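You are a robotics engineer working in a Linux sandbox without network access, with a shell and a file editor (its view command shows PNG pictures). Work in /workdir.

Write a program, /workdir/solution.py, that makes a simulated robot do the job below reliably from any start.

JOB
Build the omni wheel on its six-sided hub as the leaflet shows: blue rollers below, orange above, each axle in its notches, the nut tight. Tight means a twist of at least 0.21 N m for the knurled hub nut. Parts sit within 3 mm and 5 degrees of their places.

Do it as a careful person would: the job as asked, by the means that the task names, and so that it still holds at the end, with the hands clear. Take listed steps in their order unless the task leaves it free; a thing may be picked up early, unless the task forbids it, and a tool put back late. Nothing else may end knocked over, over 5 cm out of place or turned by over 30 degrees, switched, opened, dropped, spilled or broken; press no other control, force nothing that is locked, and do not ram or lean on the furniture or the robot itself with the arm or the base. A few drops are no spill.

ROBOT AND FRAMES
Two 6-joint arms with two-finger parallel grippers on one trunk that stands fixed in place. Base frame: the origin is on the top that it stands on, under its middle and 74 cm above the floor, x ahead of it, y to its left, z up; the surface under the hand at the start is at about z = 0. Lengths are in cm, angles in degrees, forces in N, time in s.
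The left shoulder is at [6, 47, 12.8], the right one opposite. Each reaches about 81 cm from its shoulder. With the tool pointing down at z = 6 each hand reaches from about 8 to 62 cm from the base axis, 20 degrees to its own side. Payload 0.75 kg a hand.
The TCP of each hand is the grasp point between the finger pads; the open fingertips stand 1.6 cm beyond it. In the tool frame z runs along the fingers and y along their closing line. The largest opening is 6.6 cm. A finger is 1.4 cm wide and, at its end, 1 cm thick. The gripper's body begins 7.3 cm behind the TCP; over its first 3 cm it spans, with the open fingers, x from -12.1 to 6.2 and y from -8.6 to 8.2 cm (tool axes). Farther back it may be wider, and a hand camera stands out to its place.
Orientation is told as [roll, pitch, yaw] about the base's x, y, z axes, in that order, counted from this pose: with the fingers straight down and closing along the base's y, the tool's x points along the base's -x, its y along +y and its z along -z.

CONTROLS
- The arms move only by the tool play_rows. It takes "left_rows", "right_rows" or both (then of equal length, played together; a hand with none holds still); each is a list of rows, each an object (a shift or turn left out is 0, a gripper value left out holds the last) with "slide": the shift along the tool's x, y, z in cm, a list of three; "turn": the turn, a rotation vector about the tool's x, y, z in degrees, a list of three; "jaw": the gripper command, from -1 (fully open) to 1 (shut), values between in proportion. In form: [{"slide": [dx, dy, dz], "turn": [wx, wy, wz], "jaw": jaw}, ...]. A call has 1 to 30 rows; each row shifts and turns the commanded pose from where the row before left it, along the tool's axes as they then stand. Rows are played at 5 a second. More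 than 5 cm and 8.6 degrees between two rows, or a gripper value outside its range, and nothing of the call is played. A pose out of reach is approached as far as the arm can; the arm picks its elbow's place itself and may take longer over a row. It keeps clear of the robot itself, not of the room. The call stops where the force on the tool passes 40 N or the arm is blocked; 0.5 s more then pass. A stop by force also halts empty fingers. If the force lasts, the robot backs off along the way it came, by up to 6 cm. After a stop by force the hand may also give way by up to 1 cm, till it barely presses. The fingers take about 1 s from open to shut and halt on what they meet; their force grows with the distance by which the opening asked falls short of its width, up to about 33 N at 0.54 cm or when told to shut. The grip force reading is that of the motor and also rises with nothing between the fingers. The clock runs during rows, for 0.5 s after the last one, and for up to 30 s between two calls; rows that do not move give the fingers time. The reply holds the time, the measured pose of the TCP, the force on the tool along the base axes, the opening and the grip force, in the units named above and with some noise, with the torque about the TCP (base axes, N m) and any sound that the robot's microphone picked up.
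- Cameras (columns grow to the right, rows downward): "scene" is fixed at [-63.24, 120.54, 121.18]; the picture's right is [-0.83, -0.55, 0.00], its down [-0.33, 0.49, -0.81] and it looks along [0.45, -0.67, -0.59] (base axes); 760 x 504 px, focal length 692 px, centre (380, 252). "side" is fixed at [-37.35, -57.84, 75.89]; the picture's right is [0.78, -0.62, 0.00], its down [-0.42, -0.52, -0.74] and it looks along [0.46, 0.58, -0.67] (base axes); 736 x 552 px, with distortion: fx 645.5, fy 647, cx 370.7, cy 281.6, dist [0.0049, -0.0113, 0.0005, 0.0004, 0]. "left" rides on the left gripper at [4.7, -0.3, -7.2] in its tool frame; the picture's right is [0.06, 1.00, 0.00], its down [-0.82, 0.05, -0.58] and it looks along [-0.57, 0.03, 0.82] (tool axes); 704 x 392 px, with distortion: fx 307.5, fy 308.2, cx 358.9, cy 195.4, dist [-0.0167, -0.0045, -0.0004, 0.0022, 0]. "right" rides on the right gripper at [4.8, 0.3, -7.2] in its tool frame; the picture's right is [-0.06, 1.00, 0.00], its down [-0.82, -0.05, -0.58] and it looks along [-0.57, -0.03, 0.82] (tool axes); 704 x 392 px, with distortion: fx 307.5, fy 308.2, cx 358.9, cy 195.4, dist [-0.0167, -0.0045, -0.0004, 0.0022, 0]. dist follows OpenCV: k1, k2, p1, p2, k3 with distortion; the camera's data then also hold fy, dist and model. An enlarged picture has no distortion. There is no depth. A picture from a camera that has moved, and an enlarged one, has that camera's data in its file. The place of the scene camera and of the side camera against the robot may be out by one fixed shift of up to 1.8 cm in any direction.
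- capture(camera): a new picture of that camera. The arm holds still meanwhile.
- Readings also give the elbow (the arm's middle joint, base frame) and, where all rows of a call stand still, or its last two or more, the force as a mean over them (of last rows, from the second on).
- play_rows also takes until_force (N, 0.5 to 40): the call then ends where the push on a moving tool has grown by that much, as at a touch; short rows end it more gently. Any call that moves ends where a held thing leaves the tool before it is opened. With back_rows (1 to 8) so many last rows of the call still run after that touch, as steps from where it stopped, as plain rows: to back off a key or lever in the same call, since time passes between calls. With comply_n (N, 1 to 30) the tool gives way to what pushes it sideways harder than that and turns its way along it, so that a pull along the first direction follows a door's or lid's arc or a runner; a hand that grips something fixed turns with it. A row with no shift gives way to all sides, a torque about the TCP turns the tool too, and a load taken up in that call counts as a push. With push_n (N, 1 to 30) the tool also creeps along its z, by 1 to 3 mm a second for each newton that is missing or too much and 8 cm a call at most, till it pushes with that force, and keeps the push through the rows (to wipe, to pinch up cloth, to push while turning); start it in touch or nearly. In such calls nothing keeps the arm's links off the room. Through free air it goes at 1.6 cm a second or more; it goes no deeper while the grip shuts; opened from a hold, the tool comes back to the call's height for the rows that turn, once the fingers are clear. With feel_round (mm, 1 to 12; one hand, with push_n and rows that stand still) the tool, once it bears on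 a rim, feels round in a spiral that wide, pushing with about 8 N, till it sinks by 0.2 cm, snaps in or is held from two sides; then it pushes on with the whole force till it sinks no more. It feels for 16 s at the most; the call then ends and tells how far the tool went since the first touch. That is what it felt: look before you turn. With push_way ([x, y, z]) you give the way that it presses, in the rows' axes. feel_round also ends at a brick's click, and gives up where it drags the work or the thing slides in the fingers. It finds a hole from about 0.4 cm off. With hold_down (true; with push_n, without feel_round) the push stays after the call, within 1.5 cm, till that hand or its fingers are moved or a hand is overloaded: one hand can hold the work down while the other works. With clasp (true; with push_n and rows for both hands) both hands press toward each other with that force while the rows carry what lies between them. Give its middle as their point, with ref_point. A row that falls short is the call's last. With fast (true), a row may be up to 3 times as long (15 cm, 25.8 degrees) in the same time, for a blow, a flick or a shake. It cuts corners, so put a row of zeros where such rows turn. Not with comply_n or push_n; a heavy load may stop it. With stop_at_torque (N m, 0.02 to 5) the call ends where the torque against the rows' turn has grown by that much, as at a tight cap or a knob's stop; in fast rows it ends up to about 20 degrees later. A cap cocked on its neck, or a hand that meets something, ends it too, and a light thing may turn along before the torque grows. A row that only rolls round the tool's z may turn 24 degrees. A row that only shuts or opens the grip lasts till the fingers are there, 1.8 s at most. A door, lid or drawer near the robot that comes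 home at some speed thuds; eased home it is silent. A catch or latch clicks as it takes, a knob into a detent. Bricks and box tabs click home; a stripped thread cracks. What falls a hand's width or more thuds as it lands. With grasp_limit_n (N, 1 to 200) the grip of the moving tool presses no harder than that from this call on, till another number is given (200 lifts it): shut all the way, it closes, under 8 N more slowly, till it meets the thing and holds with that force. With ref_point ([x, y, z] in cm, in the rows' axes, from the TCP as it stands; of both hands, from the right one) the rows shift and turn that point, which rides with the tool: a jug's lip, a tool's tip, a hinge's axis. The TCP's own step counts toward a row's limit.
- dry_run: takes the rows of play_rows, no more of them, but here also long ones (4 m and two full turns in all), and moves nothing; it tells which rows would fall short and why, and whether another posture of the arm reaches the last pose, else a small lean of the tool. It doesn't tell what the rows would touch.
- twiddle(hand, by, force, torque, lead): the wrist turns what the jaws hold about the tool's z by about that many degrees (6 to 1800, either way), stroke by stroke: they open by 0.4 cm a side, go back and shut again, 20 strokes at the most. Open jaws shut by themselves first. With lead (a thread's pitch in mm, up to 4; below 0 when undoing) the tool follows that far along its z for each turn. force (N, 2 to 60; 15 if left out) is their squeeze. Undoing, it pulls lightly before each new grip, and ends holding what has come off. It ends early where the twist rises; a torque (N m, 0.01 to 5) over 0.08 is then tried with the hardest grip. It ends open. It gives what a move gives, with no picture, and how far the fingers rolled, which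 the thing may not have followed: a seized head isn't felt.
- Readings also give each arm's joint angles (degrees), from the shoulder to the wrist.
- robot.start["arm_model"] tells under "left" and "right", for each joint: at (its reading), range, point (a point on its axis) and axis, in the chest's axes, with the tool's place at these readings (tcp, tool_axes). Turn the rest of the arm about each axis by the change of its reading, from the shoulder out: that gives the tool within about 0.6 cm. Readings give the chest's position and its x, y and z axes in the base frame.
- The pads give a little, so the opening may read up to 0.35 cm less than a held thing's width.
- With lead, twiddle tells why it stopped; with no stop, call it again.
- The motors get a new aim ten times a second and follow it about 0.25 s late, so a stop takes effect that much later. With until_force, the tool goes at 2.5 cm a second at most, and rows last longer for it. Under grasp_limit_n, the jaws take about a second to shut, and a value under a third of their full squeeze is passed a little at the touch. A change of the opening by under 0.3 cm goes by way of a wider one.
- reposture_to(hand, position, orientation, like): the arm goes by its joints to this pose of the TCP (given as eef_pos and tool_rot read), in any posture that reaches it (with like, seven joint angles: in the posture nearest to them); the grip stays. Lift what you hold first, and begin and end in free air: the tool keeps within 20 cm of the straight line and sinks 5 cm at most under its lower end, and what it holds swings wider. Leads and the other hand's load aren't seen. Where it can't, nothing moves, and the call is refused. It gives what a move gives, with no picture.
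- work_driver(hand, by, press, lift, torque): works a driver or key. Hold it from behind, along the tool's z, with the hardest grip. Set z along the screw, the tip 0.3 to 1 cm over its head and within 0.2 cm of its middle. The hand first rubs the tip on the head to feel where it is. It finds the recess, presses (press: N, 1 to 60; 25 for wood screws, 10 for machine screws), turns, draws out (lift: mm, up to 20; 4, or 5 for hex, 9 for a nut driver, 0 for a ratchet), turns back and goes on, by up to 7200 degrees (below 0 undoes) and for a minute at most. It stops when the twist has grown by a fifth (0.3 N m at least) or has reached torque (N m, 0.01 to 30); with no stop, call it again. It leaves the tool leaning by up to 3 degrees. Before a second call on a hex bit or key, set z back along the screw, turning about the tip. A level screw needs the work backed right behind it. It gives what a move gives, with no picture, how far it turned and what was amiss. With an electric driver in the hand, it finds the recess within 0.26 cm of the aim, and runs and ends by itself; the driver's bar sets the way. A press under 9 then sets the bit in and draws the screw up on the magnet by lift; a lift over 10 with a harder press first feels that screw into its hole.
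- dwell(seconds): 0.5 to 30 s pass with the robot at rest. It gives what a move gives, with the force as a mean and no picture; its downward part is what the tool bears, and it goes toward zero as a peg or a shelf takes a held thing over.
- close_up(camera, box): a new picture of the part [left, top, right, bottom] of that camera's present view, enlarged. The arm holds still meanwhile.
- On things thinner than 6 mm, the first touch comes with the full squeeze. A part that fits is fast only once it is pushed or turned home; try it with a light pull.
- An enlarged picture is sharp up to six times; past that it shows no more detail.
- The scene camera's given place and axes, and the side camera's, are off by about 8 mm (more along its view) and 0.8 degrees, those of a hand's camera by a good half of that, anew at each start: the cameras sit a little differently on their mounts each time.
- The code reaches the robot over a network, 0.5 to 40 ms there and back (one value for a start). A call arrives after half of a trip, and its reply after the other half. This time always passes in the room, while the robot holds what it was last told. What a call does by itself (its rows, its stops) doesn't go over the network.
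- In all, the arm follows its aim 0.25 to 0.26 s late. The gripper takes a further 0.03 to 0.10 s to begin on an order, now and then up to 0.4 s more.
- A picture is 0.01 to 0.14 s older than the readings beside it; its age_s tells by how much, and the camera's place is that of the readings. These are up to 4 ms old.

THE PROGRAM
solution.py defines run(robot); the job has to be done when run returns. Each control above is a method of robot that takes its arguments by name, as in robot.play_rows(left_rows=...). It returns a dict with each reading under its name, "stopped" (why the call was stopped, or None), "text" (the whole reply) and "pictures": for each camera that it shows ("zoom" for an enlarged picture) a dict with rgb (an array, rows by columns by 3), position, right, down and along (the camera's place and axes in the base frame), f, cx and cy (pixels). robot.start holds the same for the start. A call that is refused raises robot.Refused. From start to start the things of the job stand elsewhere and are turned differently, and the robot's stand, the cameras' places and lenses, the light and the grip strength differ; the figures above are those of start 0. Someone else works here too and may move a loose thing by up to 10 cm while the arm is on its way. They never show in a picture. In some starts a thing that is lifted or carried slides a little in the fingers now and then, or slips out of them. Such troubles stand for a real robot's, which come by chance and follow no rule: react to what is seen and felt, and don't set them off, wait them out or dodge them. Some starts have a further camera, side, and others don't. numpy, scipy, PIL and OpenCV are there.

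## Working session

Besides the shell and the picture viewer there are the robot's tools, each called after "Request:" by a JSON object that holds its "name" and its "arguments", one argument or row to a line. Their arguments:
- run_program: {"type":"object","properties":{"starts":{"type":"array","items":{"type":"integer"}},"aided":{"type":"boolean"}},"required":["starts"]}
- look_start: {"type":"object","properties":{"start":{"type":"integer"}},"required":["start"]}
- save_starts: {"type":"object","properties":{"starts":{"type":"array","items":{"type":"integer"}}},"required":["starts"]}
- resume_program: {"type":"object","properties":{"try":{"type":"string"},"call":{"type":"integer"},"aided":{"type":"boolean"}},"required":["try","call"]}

Start 0 reads:
clock: 0.0
left_eef_pos: [39.43, 46.85, 20.17]
left_tool_rot: [-0.1, 1.2, -0.5]
left_wrist_force: [0.8, 0.1, 0.7]
left_moment: [-0.01, 0.01, 0.02]
left_gripper_width: 6.62
left_gripper_force: 0.0
left_joint angles: [0.2, -3.7, 0.0, 99.4, 0.1, 85.5, -0.4]
left_elbow: [10.02, 47.15, 43.28]
right_eef_pos: [33.25, -38.85, 33.19]
right_tool_rot: [-0.3, 1.0, -0.1]
right_wrist_force: [-0.1, -0.4, -0.5]
right_moment: [-0.01, -0.02, 0.0]
right_gripper_width: 6.59
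right_gripper_force: 0.0
right_joint angles: [16.7, -10.4, 0.0, 81.4, 0.0, 110.0, 16.7]
right_elbow: [6.58, -46.91, 43.49]
chest position: [-0.0, 0.0, 12.8]
chest axes: [[1.0, 0.0, 0.0], [0.0, 1.0, 0.0], [0.0, 0.0, 1.0]]
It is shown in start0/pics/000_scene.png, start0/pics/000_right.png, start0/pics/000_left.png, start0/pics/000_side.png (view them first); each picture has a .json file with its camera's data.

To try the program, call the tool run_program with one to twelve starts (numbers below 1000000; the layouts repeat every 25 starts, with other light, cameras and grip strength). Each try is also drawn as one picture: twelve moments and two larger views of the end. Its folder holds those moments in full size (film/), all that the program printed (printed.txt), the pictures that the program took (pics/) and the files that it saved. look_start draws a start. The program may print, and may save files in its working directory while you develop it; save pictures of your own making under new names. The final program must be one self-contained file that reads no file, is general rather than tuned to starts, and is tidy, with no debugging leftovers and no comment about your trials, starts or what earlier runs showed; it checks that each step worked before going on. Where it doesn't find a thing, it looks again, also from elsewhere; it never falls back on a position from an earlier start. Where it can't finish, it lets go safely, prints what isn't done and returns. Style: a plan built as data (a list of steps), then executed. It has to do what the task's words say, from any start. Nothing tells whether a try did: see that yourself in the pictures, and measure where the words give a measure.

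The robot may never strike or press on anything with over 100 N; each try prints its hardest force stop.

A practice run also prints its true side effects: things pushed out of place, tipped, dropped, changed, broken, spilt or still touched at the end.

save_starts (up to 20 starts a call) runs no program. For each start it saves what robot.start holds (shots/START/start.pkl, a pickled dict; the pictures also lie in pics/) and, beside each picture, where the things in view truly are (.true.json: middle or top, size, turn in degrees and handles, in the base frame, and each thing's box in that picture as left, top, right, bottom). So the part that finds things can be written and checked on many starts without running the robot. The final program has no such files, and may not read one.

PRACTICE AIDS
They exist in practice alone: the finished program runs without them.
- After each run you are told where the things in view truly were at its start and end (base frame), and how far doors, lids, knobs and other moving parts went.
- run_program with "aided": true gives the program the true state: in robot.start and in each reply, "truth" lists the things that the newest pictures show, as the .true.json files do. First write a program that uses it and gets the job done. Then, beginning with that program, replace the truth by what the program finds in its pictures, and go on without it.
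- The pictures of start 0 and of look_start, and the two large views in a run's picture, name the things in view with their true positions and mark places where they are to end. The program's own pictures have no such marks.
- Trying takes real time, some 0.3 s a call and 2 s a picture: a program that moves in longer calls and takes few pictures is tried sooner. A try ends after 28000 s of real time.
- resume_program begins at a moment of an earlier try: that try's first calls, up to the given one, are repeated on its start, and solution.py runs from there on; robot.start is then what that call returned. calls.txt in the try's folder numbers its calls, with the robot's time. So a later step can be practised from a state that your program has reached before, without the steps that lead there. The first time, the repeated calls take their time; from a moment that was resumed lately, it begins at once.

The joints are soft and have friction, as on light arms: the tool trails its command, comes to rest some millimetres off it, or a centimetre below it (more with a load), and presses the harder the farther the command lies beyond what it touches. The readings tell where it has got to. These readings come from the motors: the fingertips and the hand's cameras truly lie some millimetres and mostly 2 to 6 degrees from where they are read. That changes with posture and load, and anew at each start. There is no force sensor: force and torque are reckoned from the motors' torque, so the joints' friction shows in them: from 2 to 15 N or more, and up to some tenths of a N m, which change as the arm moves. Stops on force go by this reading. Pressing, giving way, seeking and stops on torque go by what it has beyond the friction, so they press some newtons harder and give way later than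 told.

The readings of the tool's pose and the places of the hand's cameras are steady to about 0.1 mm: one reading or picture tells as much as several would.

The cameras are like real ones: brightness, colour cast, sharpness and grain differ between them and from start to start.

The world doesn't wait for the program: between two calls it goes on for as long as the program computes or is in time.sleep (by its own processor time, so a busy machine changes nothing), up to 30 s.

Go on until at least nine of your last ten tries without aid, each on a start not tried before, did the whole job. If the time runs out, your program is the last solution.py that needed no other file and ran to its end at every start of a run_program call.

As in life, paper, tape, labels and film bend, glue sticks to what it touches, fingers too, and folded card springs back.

```bash
cd /workdir; ls -laR . | head -50; cat start0/pics/*.json | head -150; nproc; free -g; python3 -c "import cv2,scipy,numpy;print(cv2.__version__,scipy.__version__,numpy.__version__)"
```

```text
.:
total 16
drwxr-xr-x  4 agent agent 4096 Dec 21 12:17 .
drwxr-xr-x 22 root  root  4096 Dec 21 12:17 ..
drwxr-xr-x  2 agent agent 4096 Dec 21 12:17 pics
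drwxr-xr-x  3 agent agent 4096 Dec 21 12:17 start0

./pics:
total 8
drwxr-xr-x 2 agent agent 4096 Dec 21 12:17 .
drwxr-xr-x 4 agent agent 4096 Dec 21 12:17 ..

./start0:
total 12
drwxr-xr-x 3 agent agent 4096 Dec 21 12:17 .
drwxr-xr-x 4 agent agent 4096 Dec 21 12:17 ..
drwxr-xr-x 2 agent agent 4096 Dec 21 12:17 pics

./start0/pics:
total 1828
drwxr-xr-x 2 agent agent   4096 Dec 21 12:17 .
drwxr-xr-x 3 agent agent   4096 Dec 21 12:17 ..
-rw-r--r-- 1 agent agent    275 Jan  1  1970 000_left.json
-rw-r--r-- 1 agent agent 311463 Jan  1  1970 000_left.png
-rw-r--r-- 1 agent agent    277 Jan  1  1970 000_right.json
-rw-r--r-- 1 agent agent 304097 Jan  1  1970 000_right.png
-rw-r--r-- 1 agent agent    198 Jan  1  1970 000_scene.json
-rw-r--r-- 1 agent agent 590321 Jan  1  1970 000_scene.png
-rw-r--r-- 1 agent agent    271 Jan  1  1970 000_side.json
-rw-r--r-- 1 agent agent 628080 Jan  1  1970 000_side.png
{"position": [34.77, 46.46, 27.41], "right": [-0.0521, 0.9987, -0.0002], "down": [0.8288, 0.0434, 0.5579], "along": [0.5571, 0.029, -0.8299], "f": 307.5, "cx": 358.9, "cy": 195.4, "fy": 308.2, "dist": [-0.0167, -0.0045, -0.0004, 0.0022, 0], "model": "radial", "age_s": 0.026}{"position": [28.66, -38.48, 40.39], "right": [0.0611, 0.9981, -0.0055], "down": [0.826, -0.0474, 0.5617], "along": [0.5604, -0.0389, -0.8273], "f": 307.5, "cx": 358.9, "cy": 195.4, "fy": 308.2, "dist": [-0.0167, -0.0045, -0.0004, 0.0022, 0], "model": "radial", "age_s": 0.042}{"position": [-63.24, 120.54, 121.18], "right": [-0.8333, -0.5529, 0.0], "down": [-0.3256, 0.4907, -0.8082], "along": [0.4468, -0.6735, -0.5889], "f": 692.4, "cx": 380.0, "cy": 252.0, "age_s": 0.03}{"position": [-37.35, -57.84, 75.89], "right": [0.7827, -0.6224, 0.0], "down": [-0.417, -0.5245, -0.7423], "along": [0.462, 0.581, -0.6701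], "f": 645.5, "cx": 370.7, "cy": 281.6, "fy": 647.0, "dist": [0.0049, -0.0113, 0.0005, 0.0004, 0], "model": "radial", "age_s": 0.05}2
               total        used        free      shared  buff/cache   available
Mem:               3           0           3           0           0           3
Swap:              0           0           0
4.12.0 1.16.1 2.3.5
```

View /workdir/start0/pics/000_scene.png

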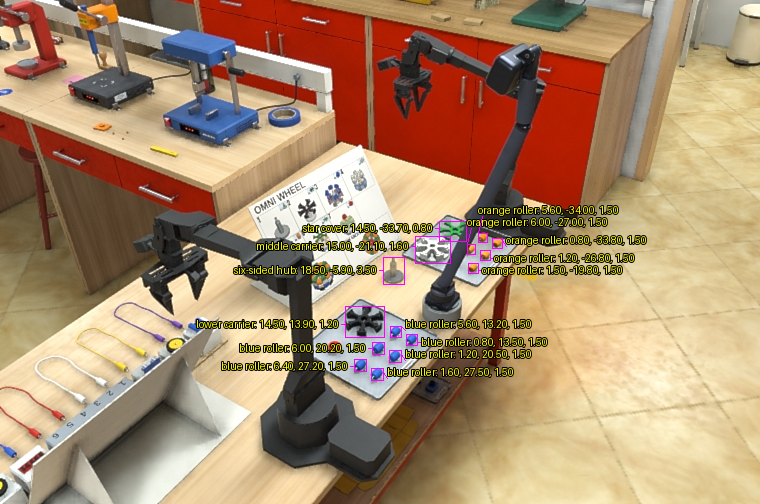

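View /workdir/start0/pics/000_right.png

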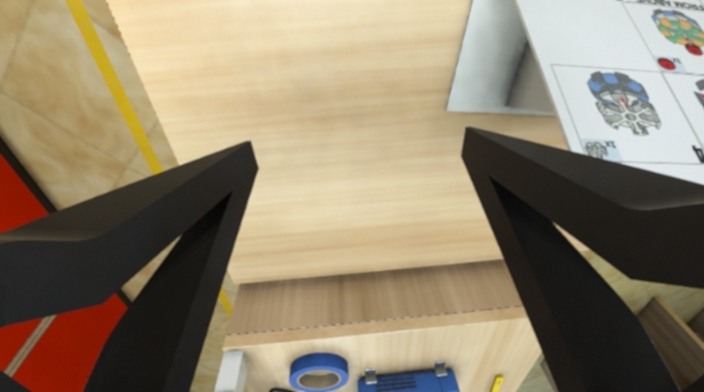

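View /workdir/start0/pics/000_left.png

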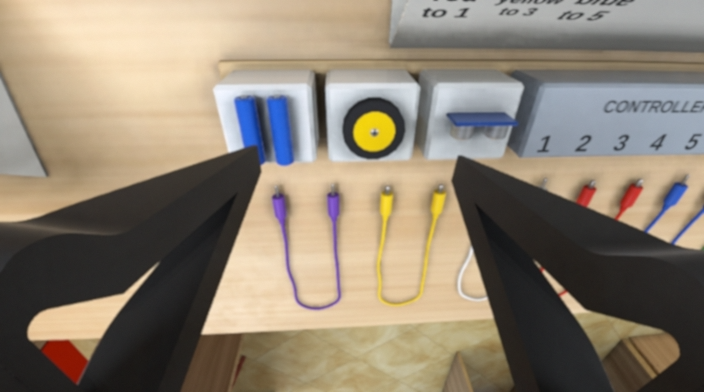

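View /workdir/start0/pics/000_side.png

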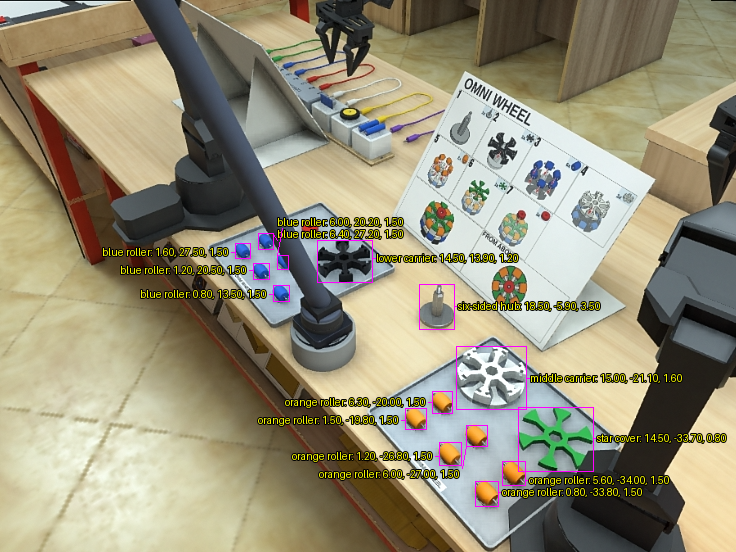

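Request:
{"name": "save_starts", "arguments": {
  "starts": [0,1,2,3,4,5,6,7,8,9,10,11,12]
}}

```text
shots/0: start.pkl, pics/000_scene.true.json, pics/000_right.true.json, pics/000_left.true.json, pics/000_side.true.json
shots/1: start.pkl, pics/000_scene.true.json, pics/000_right.true.json, pics/000_left.true.json, pics/000_side.true.json
shots/2: start.pkl, pics/000_scene.true.json, pics/000_right.true.json, pics/000_left.true.json, pics/000_side.true.json
shots/3: start.pkl, pics/000_scene.true.json, pics/000_right.true.json, pics/000_left.true.json, pics/000_side.true.json
shots/4: start.pkl, pics/000_scene.true.json, pics/000_right.true.json, pics/000_left.true.json, pics/000_side.true.json
shots/5: start.pkl, pics/000_scene.true.json, pics/000_right.true.json, pics/000_left.true.json, pics/000_side.true.json
shots/6: start.pkl, pics/000_scene.true.json, pics/000_right.true.json, pics/000_left.true.json, pics/000_side.true.json
shots/7: start.pkl, pics/000_scene.true.json, pics/000_right.true.json, pics/000_left.true.json, pics/000_side.true.json
shots/8: start.pkl, pics/000_scene.true.json, pics/000_right.true.json, pics/000_left.true.json, pics/000_side.true.json
shots/9: start.pkl, pics/000_scene.true.json, pics/000_right.true.json, pics/000_left.true.json, pics/000_side.true.json
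shots/10: start.pkl, pics/000_scene.true.json, pics/000_right.true.json, pics/000_left.true.json, pics/000_side.true.json
shots/11: start.pkl, pics/000_scene.true.json, pics/000_right.true.json, pics/000_left.true.json, pics/000_side.true.json
shots/12: start.pkl, pics/000_scene.true.json, pics/000_right.true.json, pics/000_left.true.json, pics/000_side.true.json
```

Request:
{"name": "save_starts", "arguments": {
  "starts": [13,14,15,16,17,18,19,20,21,22,23,24]
}}

```text
shots/13: start.pkl, pics/000_scene.true.json, pics/000_right.true.json, pics/000_left.true.json, pics/000_side.true.json
shots/14: start.pkl, pics/000_scene.true.json, pics/000_right.true.json, pics/000_left.true.json, pics/000_side.true.json
shots/15: start.pkl, pics/000_scene.true.json, pics/000_right.true.json, pics/000_left.true.json, pics/000_side.true.json
shots/16: start.pkl, pics/000_scene.true.json, pics/000_right.true.json, pics/000_left.true.json, pics/000_side.true.json
shots/17: start.pkl, pics/000_scene.true.json, pics/000_right.true.json, pics/000_left.true.json, pics/000_side.true.json
shots/18: start.pkl, pics/000_scene.true.json, pics/000_right.true.json, pics/000_left.true.json, pics/000_side.true.json
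shots/19: start.pkl, pics/000_scene.true.json, pics/000_right.true.json, pics/000_left.true.json, pics/000_side.true.json
shots/20: start.pkl, pics/000_scene.true.json, pics/000_right.true.json, pics/000_left.true.json, pics/000_side.true.json
shots/21: start.pkl, pics/000_scene.true.json, pics/000_right.true.json, pics/000_left.true.json, pics/000_side.true.json
shots/22: start.pkl, pics/000_scene.true.json, pics/000_right.true.json, pics/000_left.true.json, pics/000_side.true.json
shots/23: start.pkl, pics/000_scene.true.json, pics/000_right.true.json, pics/000_left.true.json, pics/000_side.true.json
shots/24: start.pkl, pics/000_scene.true.json, pics/000_right.true.json, pics/000_left.true.json, pics/000_side.true.json
```

```bash
cd /workdir; ls -R shots/0; for f in shots/0/pics/*.true.json; do echo $f; cat $f; echo; done; python3 -c "
import pickle
d=pickle.load(open('shots/0/start.pkl','rb'))
for k,v in d.items():
    if k=='pictures':
        for c,p in v.items(): print(c,{a:(b if a!='rgb' else b.shape) for a,b in p.items()})
    else: print(k,repr(v))
"
```

```text
shots/0:
pics
start.pkl

shots/0/pics:
000_left.json
000_left.png
000_left.true.json
000_right.json
000_right.png
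000_right.true.json
000_scene.json
000_scene.png
000_scene.true.json
000_side.json
000_side.png
000_side.true.json
shots/0/pics/000_left.true.json
{"time_s": 0.0, "things": [{"name": "six-sided hub", "centre": [18.5, -5.9, 3.5], "size": [5.8, 5.8, 6.9], "yaw": -114.0, "tilt": 0, "foot_top_z": [0.0, 6.9]}, {"name": "lower carrier", "centre": [14.5, 13.9, 1.2], "size": [9.5, 10.0, 1.6], "yaw": -93.0, "tilt": 0, "foot_top_z": [0.4, 2.0]}, {"name": "middle carrier", "centre": [15.0, -21.1, 1.6], "size": [10.0, 10.0, 2.4], "yaw": -93.0, "tilt": 0, "foot_top_z": [0.4, 2.9]}, {"name": "star cover", "centre": [14.5, -33.7, 0.8], "size": [10.0, 9.5, 0.8], "yaw": -93.0, "tilt": 0, "foot_top_z": [0.4, 1.3]}, {"name": "blue roller", "centre": [1.6, 27.5, 1.5], "size": [3.7, 2.2, 2.2], "yaw": -93.0, "tilt": 0, "foot_top_z": [0.4, 2.6]}, {"name": "blue roller", "centre": [1.2, 20.5, 1.5], "size": [3.7, 2.2, 2.2], "yaw": -93.0, "tilt": 0, "foot_top_z": [0.4, 2.6]}, {"name": "blue roller", "centre": [0.8, 13.5, 1.5], "size": [3.7, 2.2, 2.2], "yaw": -93.0, "tilt": 0, "foot_top_z": [0.4, 2.6]}, {"name": "blue roller", "centre": [6.4, 27.2, 1.5], "size": [3.7, 2.2, 2.2], "yaw": -93.0, "tilt": 0, "foot_top_z": [0.4, 2.6]}, {"name": "blue roller", "centre": [6.0, 20.2, 1.5], "size": [3.7, 2.2, 2.2], "yaw": -93.0, "tilt": 0, "foot_top_z": [0.4, 2.6]}, {"name": "blue roller", "centre": [5.6, 13.2, 1.5], "size": [3.7, 2.2, 2.2], "yaw": -93.0, "tilt": 0, "foot_top_z": [0.4, 2.6]}, {"name": "orange roller", "centre": [1.5, -19.8, 1.5], "size": [3.7, 2.2, 2.2], "yaw": -93.0, "tilt": 0, "foot_top_z": [0.4, 2.6]}, {"name": "orange roller", "centre": [1.2, -26.8, 1.5], "size": [3.7, 2.2, 2.2], "yaw": -93.0, "tilt": 0, "foot_top_z": [0.4, 2.6]}, {"name": "orange roller", "centre": [0.8, -33.8, 1.5], "size":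 [3.7, 2.2, 2.2], "yaw": -93.0, "tilt": 0, "foot_top_z": [0.4, 2.6]}, {"name": "orange roller", "centre": [6.3, -20.0, 1.5], "size": [3.7, 2.2, 2.2], "yaw": -93.0, "tilt": 0, "foot_top_z": [0.4, 2.6]}, {"name": "orange roller", "centre": [6.0, -27.0, 1.5], "size": [3.7, 2.2, 2.2], "yaw": -93.0, "tilt": 0, "foot_top_z": [0.4, 2.6]}, {"name": "orange roller", "centre": [5.6, -34.0, 1.5], "size": [3.7, 2.2, 2.2], "yaw": -93.0, "tilt": 0, "foot_top_z": [0.4, 2.6]}]}
shots/0/pics/000_right.true.json
{"time_s": 0.0, "things": [{"name": "six-sided hub", "centre": [18.5, -5.9, 3.5], "size": [5.8, 5.8, 6.9], "yaw": -114.0, "tilt": 0, "foot_top_z": [0.0, 6.9]}, {"name": "lower carrier", "centre": [14.5, 13.9, 1.2], "size": [9.5, 10.0, 1.6], "yaw": -93.0, "tilt": 0, "foot_top_z": [0.4, 2.0]}, {"name": "middle carrier", "centre": [15.0, -21.1, 1.6], "size": [10.0, 10.0, 2.4], "yaw": -93.0, "tilt": 0, "foot_top_z": [0.4, 2.9]}, {"name": "star cover", "centre": [14.5, -33.7, 0.8], "size": [10.0, 9.5, 0.8], "yaw": -93.0, "tilt": 0, "foot_top_z": [0.4, 1.3]}, {"name": "blue roller", "centre": [1.6, 27.5, 1.5], "size": [3.7, 2.2, 2.2], "yaw": -93.0, "tilt": 0, "foot_top_z": [0.4, 2.6]}, {"name": "blue roller", "centre": [1.2, 20.5, 1.5], "size": [3.7, 2.2, 2.2], "yaw": -93.0, "tilt": 0, "foot_top_z": [0.4, 2.6]}, {"name": "blue roller", "centre": [0.8, 13.5, 1.5], "size": [3.7, 2.2, 2.2], "yaw": -93.0, "tilt": 0, "foot_top_z": [0.4, 2.6]}, {"name": "blue roller", "centre": [6.4, 27.2, 1.5], "size": [3.7, 2.2, 2.2], "yaw": -93.0, "tilt": 0, "foot_top_z": [0.4, 2.6]}, {"name": "blue roller", "centre": [6.0, 20.2, 1.5], "size": [3.7, 2.2, 2.2], "yaw": -93.0, "tilt": 0, "foot_top_z": [0.4, 2.6]}, {"name": "blue roller", "centre": [5.6, 13.2, 1.5], "size": [3.7, 2.2, 2.2], "yaw": -93.0, "tilt":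 0, "foot_top_z": [0.4, 2.6]}, {"name": "orange roller", "centre": [1.5, -19.8, 1.5], "size": [3.7, 2.2, 2.2], "yaw": -93.0, "tilt": 0, "foot_top_z": [0.4, 2.6]}, {"name": "orange roller", "centre": [1.2, -26.8, 1.5], "size": [3.7, 2.2, 2.2], "yaw": -93.0, "tilt": 0, "foot_top_z": [0.4, 2.6]}, {"name": "orange roller", "centre": [0.8, -33.8, 1.5], "size": [3.7, 2.2, 2.2], "yaw": -93.0, "tilt": 0, "foot_top_z": [0.4, 2.6]}, {"name": "orange roller", "centre": [6.3, -20.0, 1.5], "size": [3.7, 2.2, 2.2], "yaw": -93.0, "tilt": 0, "foot_top_z": [0.4, 2.6]}, {"name": "orange roller", "centre": [6.0, -27.0, 1.5], "size": [3.7, 2.2, 2.2], "yaw": -93.0, "tilt": 0, "foot_top_z": [0.4, 2.6]}, {"name": "orange roller", "centre": [5.6, -34.0, 1.5], "size": [3.7, 2.2, 2.2], "yaw": -93.0, "tilt": 0, "foot_top_z": [0.4, 2.6]}]}
shots/0/pics/000_scene.true.json
{"time_s": 0.0, "things": [{"name": "six-sided hub", "centre": [18.5, -5.9, 3.5], "size": [5.8, 5.8, 6.9], "yaw": -114.0, "tilt": 0, "foot_top_z": [0.0, 6.9], "box": [383, 257, 404, 284]}, {"name": "lower carrier", "centre": [14.5, 13.9, 1.2], "size": [9.5, 10.0, 1.6], "yaw": -93.0, "tilt": 0, "foot_top_z": [0.4, 2.0], "box": [345, 306, 384, 337]}, {"name": "middle carrier", "centre": [15.0, -21.1, 1.6], "size": [10.0, 10.0, 2.4], "yaw": -93.0, "tilt": 0, "foot_top_z": [0.4, 2.9], "box": [415, 236, 450, 263]}, {"name": "star cover", "centre": [14.5, -33.7, 0.8], "size": [10.0, 9.5, 0.8], "yaw": -93.0, "tilt": 0, "foot_top_z": [0.4, 1.3], "box": [439, 221, 466, 241]}, {"name": "blue roller", "centre": [1.6, 27.5, 1.5], "size": [3.7, 2.2, 2.2], "yaw": -93.0, "tilt": 0, "foot_top_z": [0.4, 2.6], "box": [371, 368, 383, 380]}, {"name": "blue roller", "centre": [1.2, 20.5, 1.5], "size": [3.7, 2.2, 2.2], "yaw": -93.0, "tilt": 0, "foot_top_z":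 [0.4, 2.6], "box": [389, 350, 401, 362]}, {"name": "blue roller", "centre": [0.8, 13.5, 1.5], "size": [3.7, 2.2, 2.2], "yaw": -93.0, "tilt": 0, "foot_top_z": [0.4, 2.6], "box": [406, 334, 417, 345]}, {"name": "blue roller", "centre": [6.4, 27.2, 1.5], "size": [3.7, 2.2, 2.2], "yaw": -93.0, "tilt": 0, "foot_top_z": [0.4, 2.6], "box": [354, 359, 366, 371]}, {"name": "blue roller", "centre": [6.0, 20.2, 1.5], "size": [3.7, 2.2, 2.2], "yaw": -93.0, "tilt": 0, "foot_top_z": [0.4, 2.6], "box": [372, 342, 384, 354]}, {"name": "blue roller", "centre": [5.6, 13.2, 1.5], "size": [3.7, 2.2, 2.2], "yaw": -93.0, "tilt": 0, "foot_top_z": [0.4, 2.6], "box": [390, 326, 401, 337]}, {"name": "orange roller", "centre": [1.5, -19.8, 1.5], "size": [3.7, 2.2, 2.2], "yaw": -93.0, "tilt": 0, "foot_top_z": [0.4, 2.6], "box": [468, 263, 478, 273]}, {"name": "orange roller", "centre": [1.2, -26.8, 1.5], "size": [3.7, 2.2, 2.2], "yaw": -93.0, "tilt": 0, "foot_top_z": [0.4, 2.6], "box": [480, 250, 490, 260]}, {"name": "orange roller", "centre": [0.8, -33.8, 1.5], "size": [3.7, 2.2, 2.2], "yaw": -93.0, "tilt": 0, "foot_top_z": [0.4, 2.6], "box": [492, 238, 502, 248]}, {"name": "orange roller", "centre": [6.3, -20.0, 1.5], "size": [3.7, 2.2, 2.2], "yaw": -93.0, "tilt": 0, "foot_top_z": [0.4, 2.6]}, {"name": "orange roller", "centre": [6.0, -27.0, 1.5], "size": [3.7, 2.2, 2.2], "yaw": -93.0, "tilt": 0, "foot_top_z": [0.4, 2.6], "box": [467, 244, 475, 254]}, {"name": "orange roller", "centre": [5.6, -34.0, 1.5], "size": [3.7, 2.2, 2.2], "yaw": -93.0, "tilt": 0, "foot_top_z": [0.4, 2.6], "box": [478, 233, 487, 242]}]}
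shots/0/pics/000_side.true.json
{"time_s": 0.0, "things": [{"name": "six-sided hub", "centre": [18.5, -5.9, 3.5], "size": [5.8, 5.8, 6.9], "yaw": -114.0, "tilt": 0, "foot_top_z": [0.0, 6.9], "box": [419, 284, 454, 329]}, {"name": "lower carrier", "centre": [14.5, 13.9, 1.2], "size": [9.5, 10.0, 1.6], "yaw": -93.0, "tilt": 0, "foot_top_z": [0.4, 2.0], "box": [317, 240, 372, 282]}, {"name": "middle carrier", "centre": [15.0, -21.1, 1.6], "size": [10.0, 10.0, 2.4], "yaw": -93.0, "tilt": 0, "foot_top_z": [0.4, 2.9], "box": [456, 346, 526, 409]}, {"name": "star cover", "centre": [14.5, -33.7, 0.8], "size": [10.0, 9.5, 0.8], "yaw": -93.0, "tilt": 0, "foot_top_z": [0.4, 1.3], "box": [518, 407, 593, 471]}, {"name": "blue roller", "centre": [1.6, 27.5, 1.5], "size": [3.7, 2.2, 2.2], "yaw": -93.0, "tilt": 0, "foot_top_z": [0.4, 2.6], "box": [235, 243, 250, 258]}, {"name": "blue roller", "centre": [1.2, 20.5, 1.5], "size": [3.7, 2.2, 2.2], "yaw": -93.0, "tilt": 0, "foot_top_z": [0.4, 2.6], "box": [253, 263, 269, 279]}, {"name": "blue roller", "centre": [0.8, 13.5, 1.5], "size": [3.7, 2.2, 2.2], "yaw": -93.0, "tilt": 0, "foot_top_z": [0.4, 2.6], "box": [273, 285, 289, 301]}, {"name": "blue roller", "centre": [6.4, 27.2, 1.5], "size": [3.7, 2.2, 2.2], "yaw": -93.0, "tilt": 0, "foot_top_z": [0.4, 2.6], "box": [258, 233, 273, 249]}, {"name": "blue roller", "centre": [6.0, 20.2, 1.5], "size": [3.7, 2.2, 2.2], "yaw": -93.0, "tilt": 0, "foot_top_z": [0.4, 2.6], "box": [277, 255, 288, 269]}, {"name": "blue roller", "centre": [5.6, 13.2, 1.5], "size": [3.7, 2.2, 2.2], "yaw": -93.0, "tilt": 0, "foot_top_z": [0.4, 2.6]}, {"name": "orange roller", "centre": [1.5, -19.8, 1.5], "size": [3.7, 2.2, 2.2], "yaw": -93.0, "tilt": 0, "foot_top_z": [0.4, 2.6], "box": [405, 408, 426, 429]}, {"name": "orange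 roller", "centre": [1.2, -26.8, 1.5], "size": [3.7, 2.2, 2.2], "yaw": -93.0, "tilt": 0, "foot_top_z": [0.4, 2.6], "box": [439, 442, 461, 465]}, {"name": "orange roller", "centre": [0.8, -33.8, 1.5], "size": [3.7, 2.2, 2.2], "yaw": -93.0, "tilt": 0, "foot_top_z": [0.4, 2.6], "box": [475, 481, 498, 506]}, {"name": "orange roller", "centre": [6.3, -20.0, 1.5], "size": [3.7, 2.2, 2.2], "yaw": -93.0, "tilt": 0, "foot_top_z": [0.4, 2.6], "box": [432, 391, 452, 413]}, {"name": "orange roller", "centre": [6.0, -27.0, 1.5], "size": [3.7, 2.2, 2.2], "yaw": -93.0, "tilt": 0, "foot_top_z": [0.4, 2.6], "box": [466, 425, 487, 446]}, {"name": "orange roller", "centre": [5.6, -34.0, 1.5], "size": [3.7, 2.2, 2.2], "yaw": -93.0, "tilt": 0, "foot_top_z": [0.4, 2.6], "box": [502, 461, 525, 485]}]}
stopped None
text 'clock: 0.0\nleft_eef_pos: [39.43, 46.85, 20.17]\nleft_tool_rot: [-0.1, 1.2, -0.5]\nleft_wrist_force: [0.8, 0.1, 0.7]\nleft_moment: [-0.01, 0.01, 0.02]\nleft_gripper_width: 6.62\nleft_gripper_force: 0.0\nleft_joint angles: [0.2, -3.7, 0.0, 99.4, 0.1, 85.5, -0.4]\nleft_elbow: [10.02, 47.15, 43.28]\nright_eef_pos: [33.25, -38.85, 33.19]\nright_tool_rot: [-0.3, 1.0, -0.1]\nright_wrist_force: [-0.1, -0.4, -0.5]\nright_moment: [-0.01, -0.02, 0.0]\nright_gripper_width: 6.59\nright_gripper_force: 0.0\nright_joint angles: [16.7, -10.4, 0.0, 81.4, 0.0, 110.0, 16.7]\nright_elbow: [6.58, -46.91, 43.49]\nchest position: [-0.0, 0.0, 12.8]\nchest axes: [[1.0, 0.0, 0.0], [0.0, 1.0, 0.0], [0.0, 0.0, 1.0]]'
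clock 0.0
left_eef_pos [39.43, 46.85, 20.17]
left_tool_rot [-0.1, 1.2, -0.5]
left_wrist_force [0.8, 0.1, 0.7]
left_moment [-0.01, 0.01, 0.02]
left_gripper_width 6.62
left_gripper_force 0.0
left_joint angles [0.2, -3.7, 0.0, 99.4, 0.1, 85.5, -0.4]
left_elbow [10.02, 47.15, 43.28]
right_eef_pos [33.25, -38.85, 33.19]
right_tool_rot [-0.3, 1.0, -0.1]
right_wrist_force [-0.1, -0.4, -0.5]
right_moment [-0.01, -0.02, 0.0]
right_gripper_width 6.59
right_gripper_force 0.0
right_joint angles [16.7, -10.4, 0.0, 81.4, 0.0, 110.0, 16.7]
right_elbow [6.58, -46.91, 43.49]
chest position [-0.0, 0.0, 12.8]
chest axes [[1.0, 0.0, 0.0], [0.0, 1.0, 0.0], [0.0, 0.0, 1.0]]
scene {'position': array([-63.24, 120.54, 121.18]), 'right': array([-0.8333, -0.5529,  0.    ]), 'down': array([-0.3256,  0.4907, -0.8082]), 'along': array([ 0.4468, -0.6735, -0.5889]), 'f': 692.4, 'cx': 380.0, 'cy': 252.0, 'age_s': 0.03, 'rgb': (504, 760, 3)}
right {'position': array([ 28.66, -38.48,  40.39]), 'right': array([ 0.0611,  0.9981, -0.0055]), 'down': array([ 0.826 , -0.0474,  0.5617]), 'along': array([ 0.5604, -0.0389, -0.8273]), 'f': 307.5, 'cx': 358.9, 'cy': 195.4, 'fy': 308.2, 'dist': array([-0.0167, -0.0045, -0.0004,  0.0022,  0.    ]), 'model': 'radial', 'age_s': 0.042, 'rgb': (392, 704, 3)}
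left {'position': array([34.77, 46.46, 27.41]), 'right': array([-5.210e-02,  9.987e-01, -2.000e-04]), 'down': array([0.8288, 0.0434, 0.5579]), 'along': array([ 0.5571,  0.029 , -0.8299]), 'f': 307.5, 'cx': 358.9, 'cy': 195.4, 'fy': 308.2, 'dist': array([-0.0167, -0.0045, -0.0004,  0.0022,  0.    ]), 'model': 'radial', 'age_s': 0.026, 'rgb': (392, 704, 3)}
side {'position': array([-37.35, -57.84,  75.89]), 'right': array([ 0.7827, -0.6224,  0.    ]), 'down': array([-0.417 , -0.5245, -0.7423]), 'along': array([ 0.462 ,  0.581 , -0.6701]), 'f': 645.5, 'cx': 370.7, 'cy': 281.6, 'fy': 647.0, 'dist': array([ 0.0049, -0.0113,  0.0005,  0.0004,  0.    ]), 'model': 'radial', 'age_s': 0.05, 'rgb': (552, 736, 3)}
arm_model {'left': {'at': [0.18, -3.71, 0.0, 99.41, 0.11, 85.54, -0.36], 'range': [[-175.0, 175.0], [-104.0, 70.0], [0.0, 0.0], [2.0, 178.0], [-175.0, 175.0], [-105.0, 126.0], [-175.0, 175.0]], 'point': [[6.0, 47.0, -4.8], [6.0, 47.0, 0.0], [6.0, 47.0, 0.0], [10.0, 46.99, 30.33], [29.9, 46.93, 28.34], [39.86, 46.9, 27.34], [39.63, 46.88, 16.87]], 'axis': [[0.0, 0.0, -1.0], [0.0031, 1.0, 0.0], [0.0, 0.0, 0.0], [0.0031, 1.0, 0.0], [-0.995, 0.0031, 0.0994], [0.0029, 1.0, -0.0019], [0.0217, 0.0018, 0.9998]], 'slides': [False, False, False, False, False, False, False], 'tcp': [39.43, 46.86, 7.37], 'tool_axes': [[-0.9997, 0.0084, 0.0209], [0.0083, 1.0, -0.002], [-0.0209, -0.0018, -0.9998]]}, 'right': {'at': [16.67, -10.42, 0.0, 81.44, -0.01, 110.03, 16.73], 'range': [[-175.0, 175.0], [-104.0, 70.0], [0.0, 0.0], [2.0, 178.0], [-175.0, 175.0], [-105.0, 126.0], [-175.0, 175.0]], 'point': [[6.0, -47.0, -4.8], [6.0, -47.0, 0.0], [6.0, -47.0, 0.0], [6.41, -46.88, 30.59], [24.53, -41.45, 37.09], [33.59, -38.74, 40.34], [33.41, -38.8, 29.87]], 'axis': [[0.0, 0.0, 1.0], [-0.2869, 0.958,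 0.0], [0.0, 0.0, 0.0], [-0.2869, 0.958, 0.0], [0.9059, 0.2713, 0.3253], [-0.2868, 0.958, -0.0002], [-0.0174, -0.0054, -0.9998]], 'slides': [False, False, False, False, False, False, False], 'tcp': [33.25, -38.85, 20.37], 'tool_axes': [[-0.9999, 0.002, 0.0166], [0.0019, 1.0, -0.0055], [-0.0166, -0.0054, -0.9998]]}}
```

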